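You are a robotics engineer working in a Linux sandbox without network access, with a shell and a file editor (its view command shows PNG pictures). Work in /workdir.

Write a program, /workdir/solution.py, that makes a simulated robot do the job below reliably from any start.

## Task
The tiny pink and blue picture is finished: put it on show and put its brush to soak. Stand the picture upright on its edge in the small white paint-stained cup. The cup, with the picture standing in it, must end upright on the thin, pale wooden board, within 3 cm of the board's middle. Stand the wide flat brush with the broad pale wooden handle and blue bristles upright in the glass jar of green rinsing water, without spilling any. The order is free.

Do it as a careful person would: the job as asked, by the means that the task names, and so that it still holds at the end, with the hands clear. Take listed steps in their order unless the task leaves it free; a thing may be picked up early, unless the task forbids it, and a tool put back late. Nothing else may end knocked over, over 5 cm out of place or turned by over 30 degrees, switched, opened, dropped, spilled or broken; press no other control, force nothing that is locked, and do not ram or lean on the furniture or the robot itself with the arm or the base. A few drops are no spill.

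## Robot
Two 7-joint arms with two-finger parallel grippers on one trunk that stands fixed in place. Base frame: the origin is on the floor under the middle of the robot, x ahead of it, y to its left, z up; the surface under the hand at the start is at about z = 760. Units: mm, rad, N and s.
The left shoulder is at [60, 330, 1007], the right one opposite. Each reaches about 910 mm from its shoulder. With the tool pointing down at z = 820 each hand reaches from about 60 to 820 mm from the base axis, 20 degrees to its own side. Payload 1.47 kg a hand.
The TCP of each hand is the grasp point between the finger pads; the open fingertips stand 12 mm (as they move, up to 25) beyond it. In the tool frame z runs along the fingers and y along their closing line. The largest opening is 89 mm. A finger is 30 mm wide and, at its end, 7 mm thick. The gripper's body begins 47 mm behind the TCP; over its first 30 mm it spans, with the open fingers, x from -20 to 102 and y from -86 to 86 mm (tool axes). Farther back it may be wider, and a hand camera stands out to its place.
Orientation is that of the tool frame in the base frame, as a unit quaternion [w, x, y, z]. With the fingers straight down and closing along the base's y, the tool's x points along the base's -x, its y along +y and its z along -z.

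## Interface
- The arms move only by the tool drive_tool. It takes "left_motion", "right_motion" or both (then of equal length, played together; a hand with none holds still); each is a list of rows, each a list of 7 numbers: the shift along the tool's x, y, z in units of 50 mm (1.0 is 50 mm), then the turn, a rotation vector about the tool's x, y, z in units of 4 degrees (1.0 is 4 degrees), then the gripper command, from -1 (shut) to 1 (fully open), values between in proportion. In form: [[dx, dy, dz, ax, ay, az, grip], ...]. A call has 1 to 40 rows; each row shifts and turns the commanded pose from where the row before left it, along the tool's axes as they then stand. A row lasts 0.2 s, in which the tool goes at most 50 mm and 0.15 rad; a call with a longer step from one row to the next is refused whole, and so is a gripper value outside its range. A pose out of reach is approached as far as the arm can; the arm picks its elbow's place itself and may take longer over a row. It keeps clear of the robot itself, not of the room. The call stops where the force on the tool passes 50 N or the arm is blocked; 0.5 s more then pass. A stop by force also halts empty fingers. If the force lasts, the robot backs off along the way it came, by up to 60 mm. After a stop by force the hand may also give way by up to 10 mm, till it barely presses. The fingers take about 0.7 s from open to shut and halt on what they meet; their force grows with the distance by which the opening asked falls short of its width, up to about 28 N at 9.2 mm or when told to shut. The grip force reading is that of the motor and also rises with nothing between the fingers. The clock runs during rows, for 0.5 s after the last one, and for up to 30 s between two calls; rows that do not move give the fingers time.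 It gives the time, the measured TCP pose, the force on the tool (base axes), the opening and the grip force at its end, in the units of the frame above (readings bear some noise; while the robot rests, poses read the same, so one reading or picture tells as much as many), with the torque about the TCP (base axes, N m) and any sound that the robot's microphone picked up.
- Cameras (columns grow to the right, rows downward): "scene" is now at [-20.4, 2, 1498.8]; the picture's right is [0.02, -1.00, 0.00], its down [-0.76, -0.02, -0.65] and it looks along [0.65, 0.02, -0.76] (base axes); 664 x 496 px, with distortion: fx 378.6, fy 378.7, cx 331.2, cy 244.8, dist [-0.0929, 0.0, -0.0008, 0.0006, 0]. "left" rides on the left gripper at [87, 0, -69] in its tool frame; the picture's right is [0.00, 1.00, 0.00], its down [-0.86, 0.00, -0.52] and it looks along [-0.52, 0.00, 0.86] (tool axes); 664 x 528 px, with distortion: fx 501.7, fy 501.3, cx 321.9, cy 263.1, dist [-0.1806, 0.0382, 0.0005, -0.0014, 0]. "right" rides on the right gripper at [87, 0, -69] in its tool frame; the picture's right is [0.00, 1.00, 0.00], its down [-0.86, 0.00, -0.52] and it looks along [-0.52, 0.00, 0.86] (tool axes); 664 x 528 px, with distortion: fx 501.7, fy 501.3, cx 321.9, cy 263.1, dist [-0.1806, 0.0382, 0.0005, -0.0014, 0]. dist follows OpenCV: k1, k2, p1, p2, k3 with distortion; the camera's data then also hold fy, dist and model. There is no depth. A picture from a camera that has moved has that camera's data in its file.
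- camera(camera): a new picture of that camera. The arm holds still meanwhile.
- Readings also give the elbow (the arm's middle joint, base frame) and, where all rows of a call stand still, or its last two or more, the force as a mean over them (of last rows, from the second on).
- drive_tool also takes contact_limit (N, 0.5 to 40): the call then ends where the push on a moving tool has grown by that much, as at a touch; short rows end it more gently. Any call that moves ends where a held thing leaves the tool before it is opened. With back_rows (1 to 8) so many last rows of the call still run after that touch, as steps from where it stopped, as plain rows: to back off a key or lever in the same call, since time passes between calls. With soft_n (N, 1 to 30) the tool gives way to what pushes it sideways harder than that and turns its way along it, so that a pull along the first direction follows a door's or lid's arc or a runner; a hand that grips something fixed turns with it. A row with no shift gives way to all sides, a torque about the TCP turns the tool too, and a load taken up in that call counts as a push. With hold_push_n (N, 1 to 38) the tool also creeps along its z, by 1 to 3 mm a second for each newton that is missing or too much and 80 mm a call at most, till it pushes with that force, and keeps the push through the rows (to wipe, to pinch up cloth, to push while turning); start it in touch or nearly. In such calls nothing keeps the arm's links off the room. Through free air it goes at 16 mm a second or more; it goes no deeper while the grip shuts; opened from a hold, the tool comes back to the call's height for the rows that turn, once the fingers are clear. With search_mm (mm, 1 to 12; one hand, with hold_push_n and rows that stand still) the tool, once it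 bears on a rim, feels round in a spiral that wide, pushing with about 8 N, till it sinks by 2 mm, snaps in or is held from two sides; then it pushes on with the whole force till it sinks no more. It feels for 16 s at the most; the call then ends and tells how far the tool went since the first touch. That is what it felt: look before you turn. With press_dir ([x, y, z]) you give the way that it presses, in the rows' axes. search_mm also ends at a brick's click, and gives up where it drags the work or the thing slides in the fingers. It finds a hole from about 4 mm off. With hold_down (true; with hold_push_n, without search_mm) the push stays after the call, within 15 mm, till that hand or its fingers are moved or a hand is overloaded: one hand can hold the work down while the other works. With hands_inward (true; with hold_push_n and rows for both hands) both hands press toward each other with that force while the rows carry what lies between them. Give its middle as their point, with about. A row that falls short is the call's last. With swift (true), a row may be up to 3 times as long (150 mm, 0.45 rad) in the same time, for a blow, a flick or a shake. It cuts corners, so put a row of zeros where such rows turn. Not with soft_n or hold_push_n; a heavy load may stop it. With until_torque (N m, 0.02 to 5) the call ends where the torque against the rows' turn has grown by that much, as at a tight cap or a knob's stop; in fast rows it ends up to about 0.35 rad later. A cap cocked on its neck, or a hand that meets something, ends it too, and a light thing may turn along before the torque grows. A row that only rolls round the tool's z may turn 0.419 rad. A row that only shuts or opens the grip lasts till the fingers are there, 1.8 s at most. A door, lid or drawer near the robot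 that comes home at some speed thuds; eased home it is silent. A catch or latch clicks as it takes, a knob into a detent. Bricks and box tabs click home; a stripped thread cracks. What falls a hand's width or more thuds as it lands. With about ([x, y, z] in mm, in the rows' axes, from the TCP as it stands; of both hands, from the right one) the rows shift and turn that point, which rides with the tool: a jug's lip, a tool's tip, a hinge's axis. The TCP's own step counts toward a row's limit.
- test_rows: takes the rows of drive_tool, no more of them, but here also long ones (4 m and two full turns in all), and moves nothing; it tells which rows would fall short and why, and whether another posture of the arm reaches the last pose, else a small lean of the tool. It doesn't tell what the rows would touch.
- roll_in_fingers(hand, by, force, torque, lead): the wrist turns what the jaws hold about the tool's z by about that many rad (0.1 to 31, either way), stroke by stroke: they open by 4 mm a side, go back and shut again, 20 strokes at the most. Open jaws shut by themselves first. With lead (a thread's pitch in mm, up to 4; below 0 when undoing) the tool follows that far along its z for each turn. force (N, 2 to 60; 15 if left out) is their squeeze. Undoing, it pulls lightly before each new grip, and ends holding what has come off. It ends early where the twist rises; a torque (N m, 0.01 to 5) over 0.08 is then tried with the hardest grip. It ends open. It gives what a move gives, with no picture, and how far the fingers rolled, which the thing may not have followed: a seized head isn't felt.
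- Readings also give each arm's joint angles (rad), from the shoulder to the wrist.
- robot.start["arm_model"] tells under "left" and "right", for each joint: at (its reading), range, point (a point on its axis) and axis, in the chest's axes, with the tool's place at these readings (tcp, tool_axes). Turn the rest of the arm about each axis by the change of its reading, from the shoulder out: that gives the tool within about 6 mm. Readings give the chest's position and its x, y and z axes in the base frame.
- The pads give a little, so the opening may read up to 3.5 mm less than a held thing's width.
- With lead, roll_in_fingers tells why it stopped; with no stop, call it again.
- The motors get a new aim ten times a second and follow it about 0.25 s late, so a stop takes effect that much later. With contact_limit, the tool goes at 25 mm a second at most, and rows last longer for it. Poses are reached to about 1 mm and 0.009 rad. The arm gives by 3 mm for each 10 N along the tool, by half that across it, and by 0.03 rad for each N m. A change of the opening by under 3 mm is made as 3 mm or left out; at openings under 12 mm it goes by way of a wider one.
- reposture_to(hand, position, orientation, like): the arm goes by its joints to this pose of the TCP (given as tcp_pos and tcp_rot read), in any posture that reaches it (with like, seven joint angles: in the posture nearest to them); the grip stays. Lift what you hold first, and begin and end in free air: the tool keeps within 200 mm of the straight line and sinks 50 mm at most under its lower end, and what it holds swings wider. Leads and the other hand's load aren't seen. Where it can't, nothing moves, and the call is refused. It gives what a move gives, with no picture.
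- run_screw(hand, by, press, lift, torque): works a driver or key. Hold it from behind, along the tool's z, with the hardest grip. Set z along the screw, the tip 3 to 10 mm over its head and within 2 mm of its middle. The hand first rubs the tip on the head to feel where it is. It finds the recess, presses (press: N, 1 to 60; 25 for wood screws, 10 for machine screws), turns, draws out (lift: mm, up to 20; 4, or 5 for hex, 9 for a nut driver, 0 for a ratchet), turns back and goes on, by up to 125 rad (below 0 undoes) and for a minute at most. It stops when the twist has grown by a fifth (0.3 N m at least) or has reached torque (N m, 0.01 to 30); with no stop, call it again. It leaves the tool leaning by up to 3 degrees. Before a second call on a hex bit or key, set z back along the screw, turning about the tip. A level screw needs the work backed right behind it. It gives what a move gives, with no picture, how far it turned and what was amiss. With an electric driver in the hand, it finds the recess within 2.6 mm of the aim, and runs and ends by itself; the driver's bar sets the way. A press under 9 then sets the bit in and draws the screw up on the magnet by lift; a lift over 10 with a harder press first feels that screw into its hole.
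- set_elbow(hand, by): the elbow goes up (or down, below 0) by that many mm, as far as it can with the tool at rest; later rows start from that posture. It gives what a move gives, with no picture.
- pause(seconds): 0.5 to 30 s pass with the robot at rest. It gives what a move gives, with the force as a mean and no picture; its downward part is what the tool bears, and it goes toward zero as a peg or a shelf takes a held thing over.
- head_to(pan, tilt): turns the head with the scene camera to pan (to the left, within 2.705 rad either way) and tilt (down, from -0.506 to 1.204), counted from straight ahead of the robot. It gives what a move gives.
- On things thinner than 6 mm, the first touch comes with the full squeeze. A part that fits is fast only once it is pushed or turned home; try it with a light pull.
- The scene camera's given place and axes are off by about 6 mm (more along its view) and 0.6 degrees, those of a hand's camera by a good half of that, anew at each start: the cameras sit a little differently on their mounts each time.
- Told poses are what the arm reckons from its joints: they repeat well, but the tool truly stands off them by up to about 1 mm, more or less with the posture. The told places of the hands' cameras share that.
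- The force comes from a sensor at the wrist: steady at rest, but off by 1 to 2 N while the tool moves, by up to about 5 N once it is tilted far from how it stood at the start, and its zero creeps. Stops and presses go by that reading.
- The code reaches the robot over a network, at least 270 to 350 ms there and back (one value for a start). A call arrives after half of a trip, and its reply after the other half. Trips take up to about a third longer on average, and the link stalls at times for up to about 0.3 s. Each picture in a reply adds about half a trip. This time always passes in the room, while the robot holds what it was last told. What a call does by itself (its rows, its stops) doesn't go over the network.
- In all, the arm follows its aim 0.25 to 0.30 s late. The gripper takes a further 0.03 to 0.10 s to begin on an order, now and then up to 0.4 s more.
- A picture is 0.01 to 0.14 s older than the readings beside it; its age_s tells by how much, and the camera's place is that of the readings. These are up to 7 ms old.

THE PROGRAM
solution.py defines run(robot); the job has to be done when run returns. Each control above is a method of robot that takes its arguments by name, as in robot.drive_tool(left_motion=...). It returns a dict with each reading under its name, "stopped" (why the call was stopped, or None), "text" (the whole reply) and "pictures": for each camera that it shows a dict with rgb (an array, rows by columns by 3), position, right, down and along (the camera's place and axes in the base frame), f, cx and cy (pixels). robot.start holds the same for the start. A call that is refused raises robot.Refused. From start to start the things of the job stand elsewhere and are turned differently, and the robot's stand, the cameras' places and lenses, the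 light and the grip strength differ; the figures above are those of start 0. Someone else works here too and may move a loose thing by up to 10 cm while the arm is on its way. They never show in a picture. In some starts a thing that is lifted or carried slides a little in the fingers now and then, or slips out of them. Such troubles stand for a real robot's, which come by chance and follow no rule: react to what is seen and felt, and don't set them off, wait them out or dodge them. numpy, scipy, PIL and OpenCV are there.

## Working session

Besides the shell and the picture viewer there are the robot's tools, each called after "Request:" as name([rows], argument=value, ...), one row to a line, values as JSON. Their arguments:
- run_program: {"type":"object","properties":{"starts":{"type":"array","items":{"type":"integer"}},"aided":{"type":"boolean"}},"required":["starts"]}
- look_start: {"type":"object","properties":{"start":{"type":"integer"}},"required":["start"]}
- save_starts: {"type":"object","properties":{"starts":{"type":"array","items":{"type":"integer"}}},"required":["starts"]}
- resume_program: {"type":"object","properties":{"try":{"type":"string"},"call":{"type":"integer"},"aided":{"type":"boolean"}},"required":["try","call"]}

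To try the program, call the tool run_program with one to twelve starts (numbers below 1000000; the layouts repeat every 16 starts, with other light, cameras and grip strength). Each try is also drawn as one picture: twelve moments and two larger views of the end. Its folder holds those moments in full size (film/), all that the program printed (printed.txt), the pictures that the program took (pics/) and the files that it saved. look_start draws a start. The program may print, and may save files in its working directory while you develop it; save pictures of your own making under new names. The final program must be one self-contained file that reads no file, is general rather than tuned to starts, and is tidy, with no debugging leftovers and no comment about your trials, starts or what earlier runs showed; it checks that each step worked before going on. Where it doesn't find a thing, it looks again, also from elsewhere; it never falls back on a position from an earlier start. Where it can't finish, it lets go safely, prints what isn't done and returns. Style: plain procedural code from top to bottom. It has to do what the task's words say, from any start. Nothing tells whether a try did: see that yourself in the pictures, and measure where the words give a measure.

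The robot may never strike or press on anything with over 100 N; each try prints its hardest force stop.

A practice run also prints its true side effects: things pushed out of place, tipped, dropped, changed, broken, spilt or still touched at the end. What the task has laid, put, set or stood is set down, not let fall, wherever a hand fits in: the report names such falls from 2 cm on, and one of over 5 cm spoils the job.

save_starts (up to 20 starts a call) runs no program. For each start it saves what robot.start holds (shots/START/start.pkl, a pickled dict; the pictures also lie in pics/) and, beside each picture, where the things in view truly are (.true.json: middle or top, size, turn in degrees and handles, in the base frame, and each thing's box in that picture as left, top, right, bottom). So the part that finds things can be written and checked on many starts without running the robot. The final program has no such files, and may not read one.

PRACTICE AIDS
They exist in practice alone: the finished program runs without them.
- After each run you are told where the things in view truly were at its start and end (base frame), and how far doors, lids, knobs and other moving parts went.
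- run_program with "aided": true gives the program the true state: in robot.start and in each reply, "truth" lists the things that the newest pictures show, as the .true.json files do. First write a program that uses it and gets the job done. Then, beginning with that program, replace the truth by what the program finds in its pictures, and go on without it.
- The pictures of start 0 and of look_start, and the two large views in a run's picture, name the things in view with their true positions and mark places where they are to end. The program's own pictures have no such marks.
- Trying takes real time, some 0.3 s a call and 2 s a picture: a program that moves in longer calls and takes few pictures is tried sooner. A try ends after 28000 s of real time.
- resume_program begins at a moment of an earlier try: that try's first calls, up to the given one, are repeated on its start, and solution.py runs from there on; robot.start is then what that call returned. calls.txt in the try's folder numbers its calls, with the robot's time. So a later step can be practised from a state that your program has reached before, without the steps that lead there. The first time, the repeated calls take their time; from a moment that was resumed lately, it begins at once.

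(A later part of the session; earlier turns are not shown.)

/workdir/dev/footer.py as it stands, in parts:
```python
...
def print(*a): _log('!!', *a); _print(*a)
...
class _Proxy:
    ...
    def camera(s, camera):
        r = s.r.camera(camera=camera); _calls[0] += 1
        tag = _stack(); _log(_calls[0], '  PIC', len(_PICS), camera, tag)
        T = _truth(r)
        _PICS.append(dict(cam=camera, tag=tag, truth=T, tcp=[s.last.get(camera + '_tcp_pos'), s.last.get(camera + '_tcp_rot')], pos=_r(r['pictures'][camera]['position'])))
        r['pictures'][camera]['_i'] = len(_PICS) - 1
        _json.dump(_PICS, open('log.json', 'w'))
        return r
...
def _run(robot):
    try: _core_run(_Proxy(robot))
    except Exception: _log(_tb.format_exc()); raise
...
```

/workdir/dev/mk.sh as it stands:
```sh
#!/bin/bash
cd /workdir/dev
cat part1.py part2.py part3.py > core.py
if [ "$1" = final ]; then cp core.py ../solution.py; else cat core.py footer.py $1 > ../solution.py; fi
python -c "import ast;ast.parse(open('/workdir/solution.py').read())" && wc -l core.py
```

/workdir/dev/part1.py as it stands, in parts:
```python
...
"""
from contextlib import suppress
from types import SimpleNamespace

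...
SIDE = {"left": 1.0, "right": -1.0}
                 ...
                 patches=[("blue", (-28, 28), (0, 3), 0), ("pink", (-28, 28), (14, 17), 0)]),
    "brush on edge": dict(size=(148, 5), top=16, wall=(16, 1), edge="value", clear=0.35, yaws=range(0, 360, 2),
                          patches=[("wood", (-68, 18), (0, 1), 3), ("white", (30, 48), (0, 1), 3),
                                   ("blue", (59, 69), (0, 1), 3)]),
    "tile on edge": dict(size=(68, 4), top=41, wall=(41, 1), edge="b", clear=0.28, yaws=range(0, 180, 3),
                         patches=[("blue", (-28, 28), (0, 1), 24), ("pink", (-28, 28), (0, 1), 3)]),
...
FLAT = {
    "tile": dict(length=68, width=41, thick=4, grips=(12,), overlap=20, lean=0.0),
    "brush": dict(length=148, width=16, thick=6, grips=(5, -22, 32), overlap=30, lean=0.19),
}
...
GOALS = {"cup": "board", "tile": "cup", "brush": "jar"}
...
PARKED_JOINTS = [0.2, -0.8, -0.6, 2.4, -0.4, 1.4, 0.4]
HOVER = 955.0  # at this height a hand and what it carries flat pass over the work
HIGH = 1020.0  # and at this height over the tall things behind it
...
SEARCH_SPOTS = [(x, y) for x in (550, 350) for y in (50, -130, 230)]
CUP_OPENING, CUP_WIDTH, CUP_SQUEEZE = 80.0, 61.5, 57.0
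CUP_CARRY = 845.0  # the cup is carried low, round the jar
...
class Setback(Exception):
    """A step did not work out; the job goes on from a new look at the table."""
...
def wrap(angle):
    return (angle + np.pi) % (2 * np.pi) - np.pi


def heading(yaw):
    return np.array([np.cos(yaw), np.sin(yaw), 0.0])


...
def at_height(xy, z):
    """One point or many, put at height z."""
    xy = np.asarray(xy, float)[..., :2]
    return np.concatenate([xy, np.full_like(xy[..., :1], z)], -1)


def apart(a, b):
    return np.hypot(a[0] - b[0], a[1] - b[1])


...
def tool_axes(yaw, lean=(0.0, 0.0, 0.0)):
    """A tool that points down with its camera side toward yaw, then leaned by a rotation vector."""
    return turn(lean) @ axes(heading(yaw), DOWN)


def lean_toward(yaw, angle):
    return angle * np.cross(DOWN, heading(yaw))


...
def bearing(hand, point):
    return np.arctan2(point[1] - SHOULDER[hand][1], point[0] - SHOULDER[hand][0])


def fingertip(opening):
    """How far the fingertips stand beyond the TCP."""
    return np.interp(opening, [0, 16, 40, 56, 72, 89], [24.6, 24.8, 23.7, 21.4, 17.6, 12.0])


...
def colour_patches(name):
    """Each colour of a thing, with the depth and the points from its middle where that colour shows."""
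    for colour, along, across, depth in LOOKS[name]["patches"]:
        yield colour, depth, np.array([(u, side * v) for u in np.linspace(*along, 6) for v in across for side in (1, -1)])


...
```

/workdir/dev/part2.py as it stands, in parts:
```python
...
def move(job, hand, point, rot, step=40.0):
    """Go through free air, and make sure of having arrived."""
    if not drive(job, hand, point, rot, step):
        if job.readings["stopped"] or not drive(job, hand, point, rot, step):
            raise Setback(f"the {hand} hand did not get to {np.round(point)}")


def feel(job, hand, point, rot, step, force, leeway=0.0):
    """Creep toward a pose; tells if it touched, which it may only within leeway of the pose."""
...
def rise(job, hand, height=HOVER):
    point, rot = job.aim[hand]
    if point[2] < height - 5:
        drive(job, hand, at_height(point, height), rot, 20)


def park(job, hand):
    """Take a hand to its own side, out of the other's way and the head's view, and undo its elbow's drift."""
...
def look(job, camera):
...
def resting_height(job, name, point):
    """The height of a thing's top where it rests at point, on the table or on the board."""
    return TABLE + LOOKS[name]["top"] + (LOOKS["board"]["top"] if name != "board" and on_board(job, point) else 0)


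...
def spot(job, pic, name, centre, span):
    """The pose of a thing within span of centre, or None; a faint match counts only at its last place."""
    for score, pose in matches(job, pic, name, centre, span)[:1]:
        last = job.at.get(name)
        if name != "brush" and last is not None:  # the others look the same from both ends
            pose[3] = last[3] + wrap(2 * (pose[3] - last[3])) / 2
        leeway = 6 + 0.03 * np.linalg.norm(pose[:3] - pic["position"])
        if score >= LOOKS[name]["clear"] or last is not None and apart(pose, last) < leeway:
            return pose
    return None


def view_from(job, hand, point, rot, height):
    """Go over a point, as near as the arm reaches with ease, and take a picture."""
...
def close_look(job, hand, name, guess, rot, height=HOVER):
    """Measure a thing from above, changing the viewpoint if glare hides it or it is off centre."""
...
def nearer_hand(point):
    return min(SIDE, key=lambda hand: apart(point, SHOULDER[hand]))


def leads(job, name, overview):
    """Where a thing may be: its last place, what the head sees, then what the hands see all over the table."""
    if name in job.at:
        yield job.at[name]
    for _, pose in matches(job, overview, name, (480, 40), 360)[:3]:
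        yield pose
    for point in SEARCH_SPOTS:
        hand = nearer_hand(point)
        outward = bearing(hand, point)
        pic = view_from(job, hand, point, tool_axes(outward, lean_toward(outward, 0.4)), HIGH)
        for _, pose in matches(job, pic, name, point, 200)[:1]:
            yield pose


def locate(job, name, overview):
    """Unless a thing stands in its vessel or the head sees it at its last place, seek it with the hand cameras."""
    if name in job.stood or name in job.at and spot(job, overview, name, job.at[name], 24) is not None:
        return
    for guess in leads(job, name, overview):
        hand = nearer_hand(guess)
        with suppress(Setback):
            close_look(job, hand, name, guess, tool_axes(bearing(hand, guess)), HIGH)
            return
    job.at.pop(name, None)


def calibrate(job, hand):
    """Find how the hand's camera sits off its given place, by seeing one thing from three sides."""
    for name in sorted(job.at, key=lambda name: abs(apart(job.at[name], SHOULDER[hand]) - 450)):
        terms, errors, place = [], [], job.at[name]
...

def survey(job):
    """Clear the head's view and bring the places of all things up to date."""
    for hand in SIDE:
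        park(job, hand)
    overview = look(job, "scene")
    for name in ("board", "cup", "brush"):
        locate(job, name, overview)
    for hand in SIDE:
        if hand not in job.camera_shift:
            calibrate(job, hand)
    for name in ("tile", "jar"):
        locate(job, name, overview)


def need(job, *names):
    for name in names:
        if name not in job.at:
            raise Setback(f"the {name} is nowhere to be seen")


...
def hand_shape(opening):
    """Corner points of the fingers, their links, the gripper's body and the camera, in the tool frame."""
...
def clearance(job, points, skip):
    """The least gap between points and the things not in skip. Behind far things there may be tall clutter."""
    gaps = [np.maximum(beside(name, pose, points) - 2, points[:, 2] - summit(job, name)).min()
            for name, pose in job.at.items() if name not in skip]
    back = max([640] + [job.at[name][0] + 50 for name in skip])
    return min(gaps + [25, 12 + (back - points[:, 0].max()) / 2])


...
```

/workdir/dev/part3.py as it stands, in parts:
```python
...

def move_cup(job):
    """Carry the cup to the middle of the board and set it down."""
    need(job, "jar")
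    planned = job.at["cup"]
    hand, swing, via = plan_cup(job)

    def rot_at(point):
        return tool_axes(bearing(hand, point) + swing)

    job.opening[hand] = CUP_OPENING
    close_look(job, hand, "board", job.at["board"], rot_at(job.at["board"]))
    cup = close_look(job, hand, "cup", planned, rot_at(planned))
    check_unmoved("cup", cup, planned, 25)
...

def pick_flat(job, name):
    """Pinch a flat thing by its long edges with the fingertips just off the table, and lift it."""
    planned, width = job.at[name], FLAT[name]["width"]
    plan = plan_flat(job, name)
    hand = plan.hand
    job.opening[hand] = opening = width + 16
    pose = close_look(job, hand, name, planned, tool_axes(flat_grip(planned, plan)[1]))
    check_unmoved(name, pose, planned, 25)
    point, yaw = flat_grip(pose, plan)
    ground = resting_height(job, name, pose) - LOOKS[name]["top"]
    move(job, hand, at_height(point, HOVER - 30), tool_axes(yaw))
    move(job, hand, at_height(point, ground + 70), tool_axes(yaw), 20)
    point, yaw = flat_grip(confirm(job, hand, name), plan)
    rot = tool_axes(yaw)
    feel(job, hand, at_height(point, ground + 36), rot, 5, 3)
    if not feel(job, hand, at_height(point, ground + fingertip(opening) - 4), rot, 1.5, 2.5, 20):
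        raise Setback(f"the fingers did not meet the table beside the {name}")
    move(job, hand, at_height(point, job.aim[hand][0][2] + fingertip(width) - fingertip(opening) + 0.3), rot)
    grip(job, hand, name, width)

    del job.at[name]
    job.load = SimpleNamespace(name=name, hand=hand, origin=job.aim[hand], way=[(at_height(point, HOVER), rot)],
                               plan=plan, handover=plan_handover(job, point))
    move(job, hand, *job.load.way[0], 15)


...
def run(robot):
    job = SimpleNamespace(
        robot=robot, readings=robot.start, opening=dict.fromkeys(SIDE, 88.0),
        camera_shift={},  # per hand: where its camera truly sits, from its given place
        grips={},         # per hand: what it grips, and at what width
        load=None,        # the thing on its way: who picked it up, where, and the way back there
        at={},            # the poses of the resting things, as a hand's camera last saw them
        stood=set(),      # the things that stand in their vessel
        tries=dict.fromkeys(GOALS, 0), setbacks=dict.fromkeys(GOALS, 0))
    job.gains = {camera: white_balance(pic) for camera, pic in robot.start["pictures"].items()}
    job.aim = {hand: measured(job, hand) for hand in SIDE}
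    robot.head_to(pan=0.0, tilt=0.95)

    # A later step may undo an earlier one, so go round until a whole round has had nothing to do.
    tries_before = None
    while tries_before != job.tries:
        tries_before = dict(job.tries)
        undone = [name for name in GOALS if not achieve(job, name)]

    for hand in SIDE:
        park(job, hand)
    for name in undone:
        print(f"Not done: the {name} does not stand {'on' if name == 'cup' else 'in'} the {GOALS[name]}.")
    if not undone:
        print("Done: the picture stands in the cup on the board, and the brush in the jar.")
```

```bash
cd /workdir/dev; python - <<'EOF'
def sub(f,a,b):
    s=open(f).read(); assert s.count(a)==1,(f,a,s.count(a)); open(f,'w').write(s.replace(a,b))
sub('part1.py','''edge="value", clear=0.35, yaws=range(0, 360, 2)''','''edge="value", clear=0.45, yaws=range(0, 360, 2)''')
sub('part1.py','''edge="b", clear=0.28, yaws=range(0, 180, 3)''','''edge="b", clear=0.4, yaws=range(0, 180, 3)''')
sub('part1.py','''from contextlib import suppress
''','''from collections import Counter
from contextlib import suppress
''')
sub('part1.py','''CUP_OPENING, CUP_WIDTH''','''SEARCH_VIEWS = [(0.0, 0.4), (2.35, 0.1), (-2.35, 0.1)]  # the camera's swing and lean, in one search after another
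CUP_OPENING, CUP_WIDTH''')
sub('part1.py','''def heading(yaw):''','''def same_axis(yaw, near):
    """Of a yaw and its opposite, the one that is closer to near."""
    return near + wrap(2 * (yaw - near)) / 2


def heading(yaw):''')
sub('part1.py','''        yield colour, depth, np.array([(u, side * v) for u in np.linspace(*along, 6) for v in across for side in (1, -1)])''',
'''        points = [(u, side * v) for u in np.linspace(*along, 6) for v in across for side in (1, -1)]
        yield colour, depth, np.array(points)''')
sub('part2.py','''pose[3] = last[3] + wrap(2 * (pose[3] - last[3])) / 2''','''pose[3] = same_axis(pose[3], last[3])''')
sub('part2.py','''    for point in SEARCH_SPOTS:
        hand = nearer_hand(point)
        outward = bearing(hand, point)
        pic = view_from(job, hand, point, tool_axes(outward, lean_toward(outward, 0.4)), HIGH)
''','''    swing, lean = SEARCH_VIEWS[job.misses[name] % len(SEARCH_VIEWS)]
    for point in SEARCH_SPOTS:
        hand = nearer_hand(point)
        yaw = bearing(hand, point) + swing
        pic = view_from(job, hand, point + 40 * abs(swing) * heading(yaw)[:2], tool_axes(yaw, lean_toward(yaw, lean)), HIGH)
''')
sub('part2.py','''        hand = nearer_hand(guess)
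        with suppress(Setback):
            close_look(job, hand, name, guess, tool_axes(bearing(hand, guess)), HIGH)
            return
    job.at.pop(name, None)
''','''        hand = nearer_hand(guess)
        yaw = bearing(hand, guess)
        if name.endswith("on edge"):  # its face shows only from the side
            yaw = same_axis(guess[3] + np.pi / 2, yaw)
        with suppress(Setback):
            close_look(job, hand, name, guess, tool_axes(yaw), HIGH)
            return
    job.at.pop(name, None)
    job.misses[name] += 1
''')
sub('part2.py','''def survey(job):
    """Clear the head's view and bring the places of all things up to date."""
    for hand in SIDE:
        park(job, hand)
    overview = look(job, "scene")
''','''def look_over(job):
    """Clear the head's view and take a picture of the whole table."""
    for hand in SIDE:
        park(job, hand)
    return look(job, "scene")


def survey(job):
    """Bring the places of all things up to date."""
    overview = look_over(job)
''')
sub('part3.py','''def pick_flat(job, name):''','''def tip_over(job, name):
    """Seek a flat thing standing on its edge, and nudge it over toward the side with more room."""
    stance, flat = name + " on edge", FLAT[name]
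    locate(job, stance, look_over(job))
    if stance not in job.at:
        raise Setback(f"the {name} is nowhere to be seen")
    pose = job.at.pop(stance)
    hand, top = nearer_hand(pose), resting_height(job, stance, pose)
    job.opening[hand] = opening = 12.0
    point = at_height(pose, top - 0.3 * flat["width"] + fingertip(opening))
    rot = tool_axes(same_axis(pose[3], bearing(hand, pose)))
    edge = at_height(pose, top - flat["width"]) + np.outer(np.linspace(-0.5, 0.5, 5), flat["length"] * rot[:, 0])

    def merit(push):
        swept = np.vstack([point - 26 * push + hand_shape(opening) @ rot.T, edge + (flat["width"] + 10) * push])
        return clearance(job, swept, []) - 0.1 * apart(point + 30 * push, MIDDLE)

    push = max(rot[:, 1], -rot[:, 1], key=merit)
    move(job, hand, at_height(point - 26 * push, HOVER), rot)
    feel(job, hand, point - 26 * push, rot, 5, 3)
    feel(job, hand, point, rot, 2, 3)
    rise(job, hand)


def pick_flat(job, name):''')
sub('part3.py','''        move_cup(job)
    else:
        need(job, name, GOALS[name])
''','''        move_cup(job)
    elif name not in job.at:
        tip_over(job, name)
    else:
''')
sub('part3.py','''        pick_flat(job, name)
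        hand_over''','''        need(job, GOALS[name])
        pick_flat(job, name)
        hand_over''')
sub('part3.py','''        tries=dict.fromkeys(GOALS, 0), setbacks=dict.fromkeys(GOALS, 0))''','''        tries=Counter(), setbacks=Counter(), misses=Counter())''')
sub('part2.py','''name, (480, 40), 360)''','''name, MIDDLE, 360)''')
sub('part1.py','''HOVER = 955.0 ''','''MIDDLE = (480.0, 40.0)  # of the work area
HOVER = 955.0 ''')
sub('part2.py','''        pic = view_from(job, hand, point + 40 * abs(swing) * heading(yaw)[:2], tool_axes(yaw, lean_toward(yaw, lean)), HIGH)
''','''        rot = tool_axes(yaw, lean_toward(yaw, lean))
        pic = view_from(job, hand, at_height(point, 0) + shift * heading(yaw), rot, HIGH)
''')
sub('part2.py','''    swing, lean = SEARCH''','''    swing, lean, shift = SEARCH''')
sub('part1.py','''SEARCH_VIEWS = [(0.0, 0.4), (2.35, 0.1), (-2.35, 0.1)]  # the camera's swing and lean, in one search after another
''','''SEARCH_VIEWS = [(0.0, 0.4, 0), (2.35, 0.0, 70), (-2.35, 0.0, 70)]  # the hand's swing, lean and shift, search by search
''')
EOF
grep -n "tries_before" part3.py
cat > x_resume.py <<'EOF'

_wb = white_balance
def _resumed(robot):
    class _R:
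        Refused = robot.Refused
        def __getattr__(s, k): return getattr(robot, k)
    r = _R(); st = dict(robot.start); st['pictures'] = {}
    for c in ('scene', 'left', 'right'): st['pictures'][c] = robot.camera(camera=c)['pictures'][c]
    r.start = st
    _run(r)
run = _resumed
EOF
./mk.sh x_resume.py
```

```text
258:    tries_before = None
259:    while tries_before != job.tries:
260:        tries_before = dict(job.tries)
909 core.py
```

Request:
resume_program(try="024_start119", call=94, aided=true)

```text
start 119: the program ran to its end; ended at 692 s after 189 calls; force stops 0; side effects: none; picture: runs/027_start119/film.png
truly, at the start (base frame, mm): acrylic picture tile middle [358.0, 44.0, 762.0], turned 64.0 degrees; white mixing cup middle [639.0, -45.0, 790.0], turned 97.0 degrees; birch plaque middle [336.0, 194.0, 764.0], turned 167.0 degrees; flat wash brush middle [489.0, -40.0, 763.0], turned -53.0 degrees; rinsing jar middle [639.0, 66.0, 812.0], turned 139.0 degrees; frosted mixing slab middle [370.0, 330.0, 763.0], turned -95.0 degrees; paint palette middle [364.0, -271.0, 765.0], turned -86.0 degrees; sponge middle [520.0, 380.0, 776.0]; crumpled paper wad middle [497.0, -276.0, 780.0], turned -90.0 degrees; water mister trigger middle [750.0, 221.0, 940.0], turned to -0.0 degrees (shut 0.0, open 20.0); green yarn loop middle [535.0, -204.0, 765.0]; slate bottle cap middle [662.0, -234.0, 857.0], turned -110.0 degrees; green round brush middle [363.0, -338.0, 763.0], turned 4.0 degrees; grey crochet hook middle [564.0, -253.0, 763.0], turned 101.0 degrees; teal filbert brush middle [459.0, -332.0, 766.0], turned 25.0 degrees; blue pencil middle [556.0, -263.0, 763.0], turned 98.0 degrees
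truly, at the end (base frame, mm): acrylic picture tile middle [336.0, 194.0, 808.0], turned 64.0 degrees; white mixing cup middle [336.0, 195.0, 799.0], turned 133.0 degrees; birch plaque middle [336.0, 194.0, 764.0], turned 167.0 degrees; flat wash brush middle [619.0, 79.0, 838.0], turned -17.0 degrees; rinsing jar middle [639.0, 66.0, 812.0], turned 139.0 degrees; unfinished landscape painting middle [355.0, -575.0, 766.0], turned -93.0 degrees; cream liner brush middle [374.0, -399.0, 764.0], turned 32.0 degrees; blue flat brush middle [345.0, -390.0, 771.0], turned 24.0 degrees; grey mixing plate middle [395.0, -435.0, 760.0], turned -90.0 degrees; birch spotter brush middle [367.0, -385.0, 765.0], turned 26.0 degrees; amber round brush middle [355.0, -381.0, 764.0], turned 26.0 degrees; black rigger brush middle [354.0, -367.0, 769.0], turned 19.0 degrees; black long brush middle [338.0, -374.0, 763.0], turned 19.0 degrees; silver shader brush middle [326.0, -356.0, 764.0], turned 12.0 degrees; yellow yarn scrap middle [470.0, -452.0, 776.0]; slate blue brush middle [352.0, -359.0, 763.0], turned 14.0 degrees
truly, parts that move: water mister trigger turns from 0 (shut) to 20 (open) degrees: -0 at the start, -0 to -0 on the way, -0 at the end
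Done: the picture stands in the cup on the board, and the brush in the jar.
```

Request:
resume_program(try="024_start118", call=136, aided=true)

```text
start 118: the program ran to its end; ended at 821 s after 203 calls; force stops 0; side effects: none; picture: runs/028_start118/film.png
truly, at the start (base frame, mm): acrylic picture tile middle [313.0, 19.0, 762.0], turned 153.0 degrees; white mixing cup middle [432.0, -78.0, 790.0], turned -9.0 degrees; birch plaque middle [415.0, 143.0, 764.0], turned 164.0 degrees; flat wash brush middle [296.0, -99.0, 763.0], turned 160.0 degrees; rinsing jar middle [554.0, 111.0, 812.0], turned -67.0 degrees; crumpled paper wad middle [447.0, -276.0, 780.0], turned -90.0 degrees; paint palette middle [314.0, -271.0, 765.0], turned -86.0 degrees; slate bottle cap middle [612.0, -234.0, 857.0], turned -110.0 degrees; green yarn loop middle [485.0, -204.0, 765.0]; water mister trigger middle [700.0, 221.0, 940.0], turned to -0.0 degrees (shut 0.0, open 20.0); teal filbert brush middle [409.0, -332.0, 766.0], turned 25.0 degrees; green round brush middle [313.0, -338.0, 763.0], turned 4.0 degrees; navy bottle cap middle [625.0, -301.0, 857.0], turned -50.0 degrees; blue pencil middle [506.0, -263.0, 763.0], turned 98.0 degrees; grey crochet hook middle [514.0, -253.0, 763.0], turned 101.0 degrees; slate paint bottle middle [612.0, -234.0, 821.0], turned -110.0 degrees
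truly, at the end (base frame, mm): acrylic picture tile middle [418.0, 144.0, 808.0], turned -118.0 degrees; white mixing cup middle [417.0, 144.0, 799.0], turned 7.0 degrees; birch plaque middle [415.0, 143.0, 764.0], turned 164.0 degrees; flat wash brush middle [532.0, 120.0, 838.0], turned -24.0 degrees; rinsing jar middle [554.0, 111.0, 812.0], turned -67.0 degrees; unfinished landscape painting middle [305.0, -575.0, 766.0], turned -93.0 degrees; grey mixing plate middle [345.0, -435.0, 760.0], turned -90.0 degrees; cream liner brush middle [324.0, -399.0, 764.0], turned 32.0 degrees; yellow yarn scrap middle [420.0, -452.0, 776.0]; blue flat brush middle [295.0, -390.0, 771.0], turned 24.0 degrees; birch spotter brush middle [317.0, -385.0, 765.0], turned 26.0 degrees; red lead box middle [422.0, -459.0, 767.0], turned -143.0 degrees; amber round brush middle [305.0, -382.0, 764.0], turned 26.0 degrees; black rigger brush middle [304.0, -367.0, 769.0], turned 19.0 degrees; black long brush middle [288.0, -374.0, 763.0], turned 19.0 degrees; green yarn ball middle [473.0, -482.0, 783.0]
truly, parts that move: water mister trigger turns from 0 (shut) to 20 (open) degrees: -0 at the start, -0 to -0 on the way, -0 at the end
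Done: the picture stands in the cup on the board, and the brush in the jar.
```

```bash
cd /workdir/dev; for r in 027_start119 028_start118; do grep -n "tip_over\|on edge\|truth tile\|truth brush\|^!!\|share" ../runs/$r/log.txt | cut -c1-190; echo; done
```

```text
2:      truth tile [459.0, -79.0, 780.0] tilt 90 yaw 138.0
5:      truth brush [489.0, -40.0, 763.0] tilt 0 yaw -53.0
131:      share blue 0.0
135:      share blue 0.0
139:      share blue 0.0
143:      share blue 0.0
144:89 453.5 tip_over/look_over/park L [299.9, 519.8, 1019.1] w 87.5 0.1 F [0.1, 0.2, 0.0] q7 0.269 E [-84.0, 334.0, 1268.0]  
145:90   PIC 37 scene tip_over/look_over
146:      sfind tile on edge score 0.27 [453.7, -87.5, 801.0, 138]  next 0.13
147:91 458.0 tip_over/locate/close_look R [470.0, -68.7, 1020.2] w 88.1 0.1 F [0.1, 0.1, -0.1] q7 -0.257 E [113.0, -302.0, 1299.0]  
148:92   PIC 38 right tip_over/locate/close_look
149:      find tile on edge score 0.70 [458.7, -79.5, 801.2, 139]  
150:93 462.0 tip_over/move R [475.9, -60.6, 955.4] w 11.9 0.1 F [-0.2, -0.2, 0.3] q7 1.349 E [137.0, -300.0, 1293.0]  
151:94 468.8 tip_over/feel R [475.7, -60.4, 813.4] w 11.9 0.0 F [0.2, 0.0, 0.1] q7 1.499 E [205.0, -298.0, 1265.0]  
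152:95 472.3 tip_over/feel R [458.6, -80.1, 813.7] w 11.9 0.1 F [0.1, 0.0, -0.1] q7 1.464 E [185.0, -303.0, 1276.0]  
153:96 474.9 tip_over/rise R [458.1, -80.5, 954.7] w 11.9 0.1 F [0.4, -0.3, -0.3] q7 1.297 E [110.0, -302.0, 1299.0]  
156:      truth tile [442.0, -100.0, 762.0] tilt 180 yaw 85.0
188:      truth tile [326.0, 172.0, 915.0] tilt 90 yaw 63.0
193:      truth tile [335.0, 195.0, 877.0] tilt 90 yaw 64.0
198:      truth tile [335.0, 194.0, 848.0] tilt 90 yaw 64.0
206:      truth tile [336.0, 194.0, 808.0] tilt 90 yaw 64.0
214:      share blue 0.154
245:      truth brush [604.0, 57.0, 966.0] tilt 101 yaw -15.0
250:      truth brush [628.0, 75.0, 951.0] tilt 101 yaw -16.0
255:      truth brush [628.0, 75.0, 921.0] tilt 101 yaw -15.0
263:      truth brush [619.0, 79.0, 838.0] tilt 103 yaw -17.0
270:      share wood 0.069
290:      share blue 0.184
299:      share wood 0.069
301:!! Done: the picture stands in the cup on the board, and the brush in the jar.

2:      truth tile [418.0, 144.0, 808.0] tilt 90 yaw -118.0
5:      truth brush [338.0, -80.0, 768.0] tilt 90 yaw -45.0
172:      share blue 0.193
204:      share wood 0.0
208:      share wood 0.0
212:      share wood 0.0
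216:      share wood 0.0
217:138 665.4 tip_over/look_over/park L [300.3, 520.3, 1018.5] w 87.6 0.1 F [0.3, 0.2, 0.2] q7 -0.096 E [-12.0, 231.0, 1278.0]  
218:139   PIC 57 scene tip_over/look_over
219:      sfind brush on edge score 0.20 [347.3, -81.3, 775.9, 317]  
220:140 670.8 tip_over/locate/close_look R [365.3, -64.3, 1019.2] w 88.5 0.0 F [-0.3, -0.2, 0.2] q7 -0.099 E [44.0, -341.0, 1304.0]  
221:141   PIC 58 right tip_over/locate/close_look
222:      find brush on edge score 0.77 [337.8, -80.8, 776.2, 315]  
223:142 675.9 tip_over/move R [320.1, -99.1, 954.2] w 11.7 0.0 F [0.3, 0.1, 0.1] q7 1.433 E [-5.0, -354.0, 1296.0]  
224:143 683.2 tip_over/feel R [320.9, -98.8, 794.5] w 11.7 0.0 F [0.2, -0.1, 0.2] q7 1.487 E [85.0, -302.0, 1302.0]  
225:144 686.7 tip_over/feel R [338.1, -81.5, 795.3] w 11.7 0.1 F [0.0, 0.0, 0.2] q7 1.517 E [104.0, -293.0, 1299.0]  
226:145 689.3 tip_over/rise R [337.7, -81.1, 955.0] w 11.7 0.1 F [0.0, 0.1, 0.1] q7 1.442 E [15.0, -339.0, 1301.0]  
229:      truth brush [344.0, -74.0, 763.0] tilt 180 yaw -46.0
261:      truth brush [517.0, 99.0, 972.0] tilt 79 yaw -21.0
266:      truth brush [540.0, 115.0, 957.0] tilt 79 yaw -24.0
271:      truth brush [541.0, 116.0, 928.0] tilt 79 yaw -22.0
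280:      truth brush [532.0, 120.0, 838.0] tilt 77 yaw -24.0
287:      share wood 0.065
307:      share blue 0.184
316:      share wood 0.065
318:!! Done: the picture stands in the cup on the board, and the brush in the jar.
```

```bash
cd /workdir/dev; cat > slips.py <<'EOF'
import glob,re,sys
for d in sorted(glob.glob('/workdir/runs/*')):
    if d.split('/')[-1][:3]<sys.argv[1]: continue
    try: L=open(d+'/log.txt').read().split('\n')
    except: continue
    for i,l in enumerate(L):
        m=re.match(r'!! Setback: the (\w+) has slipped',l)
        if not m: continue
        prev=[x for x in L[:i] if re.match(r'\d+ [\d.]+ ',x)][-1]
        after=[x.strip() for x in L[i:] if x.strip().startswith('truth '+m[1])][:1]
        p=re.match(r'(\d+) ([\d.]+) (\S+) (\w) (\[.*?\]) w (\S+)',prev)
        print(d.split('/')[-1],m[1],p[3][-28:],p[5],'w',p[6],'SOUND' in prev,'->',after[0][6+len(m[1]):] if after else None)
EOF
python slips.py 010; ls ../runs | wc -l
```

```text
010_start5 brush hand_over/move [410.6, -19.9, 946.2] w 0.0 False ->  [433.0, 67.0, 763.0] tilt 180 yaw -56.0
011_start8 brush hand_over/move [450.8, -139.8, 945.1] w 0.0 False ->  [449.0, -116.0, 763.0] tilt 0 yaw -61.0
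016_start27 tile pick_flat/move [379.3, 4.7, 933.9] w 0.0 False ->  [546.0, 9.0, 918.0] tilt 90 yaw -58.0
022_start103 tile hand_over/move [361.5, 46.4, 953.3] w 0.0 False ->  [368.0, 46.0, 762.0] tilt 0 yaw 59.0
022_start103 tile hand_over/move [372.3, 50.0, 953.0] w 0.0 False ->  [371.0, 58.0, 762.0] tilt 0 yaw 71.0
022_start103 tile hand_over/move [493.2, 96.4, 945.9] w 0.0 False ->  [517.0, 150.0, 762.0] tilt 0 yaw 43.0
023_start107 tile hand_over/move [374.4, -41.3, 948.7] w 0.0 False ->  [354.0, -15.0, 762.0] tilt 0 yaw 61.0
023_start107 tile pick_flat/move [342.1, -17.3, 841.8] w 0.0 False ->  [398.0, 47.0, 762.0] tilt 180 yaw -129.0
023_start107 brush lower_into/close_look/rise [400.1, 47.9, 1037.3] w 0.0 False ->  [411.0, 44.0, 763.0] tilt 0 yaw -107.0
023_start112 tile hand_over/move [399.6, -20.0, 944.8] w 0.0 False ->  [405.0, 41.0, 762.0] tilt 180 yaw -69.0
023_start112 tile hand_over/move [406.3, -1.7, 948.1] w 0.0 False ->  [383.0, 28.0, 762.0] tilt 180 yaw -128.0
024_start118 tile hand_over/move [421.8, -31.6, 948.9] w 0.0 False ->  [411.0, 9.0, 762.0] tilt 180 yaw 74.0
024_start118 brush hand_over/move [352.1, -76.8, 949.3] w 0.0 False ->  [338.0, -80.0, 768.0] tilt 90 yaw -45.0
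024_start119 tile lower_into/close_look [363.0, 60.0, 961.8] w 0.0 False ->  [459.0, -79.0, 780.0] tilt 90 yaw 138.0
024_start123 tile hand_over/move [376.5, -40.6, 947.9] w 0.0 False ->  [364.0, -14.0, 762.0] tilt 0 yaw 58.0
72
```

```bash
cd /workdir/dev; ./mk.sh; awk 'length>120{print FILENAME": "FNR}' core.py
```

```text
909 core.py
```

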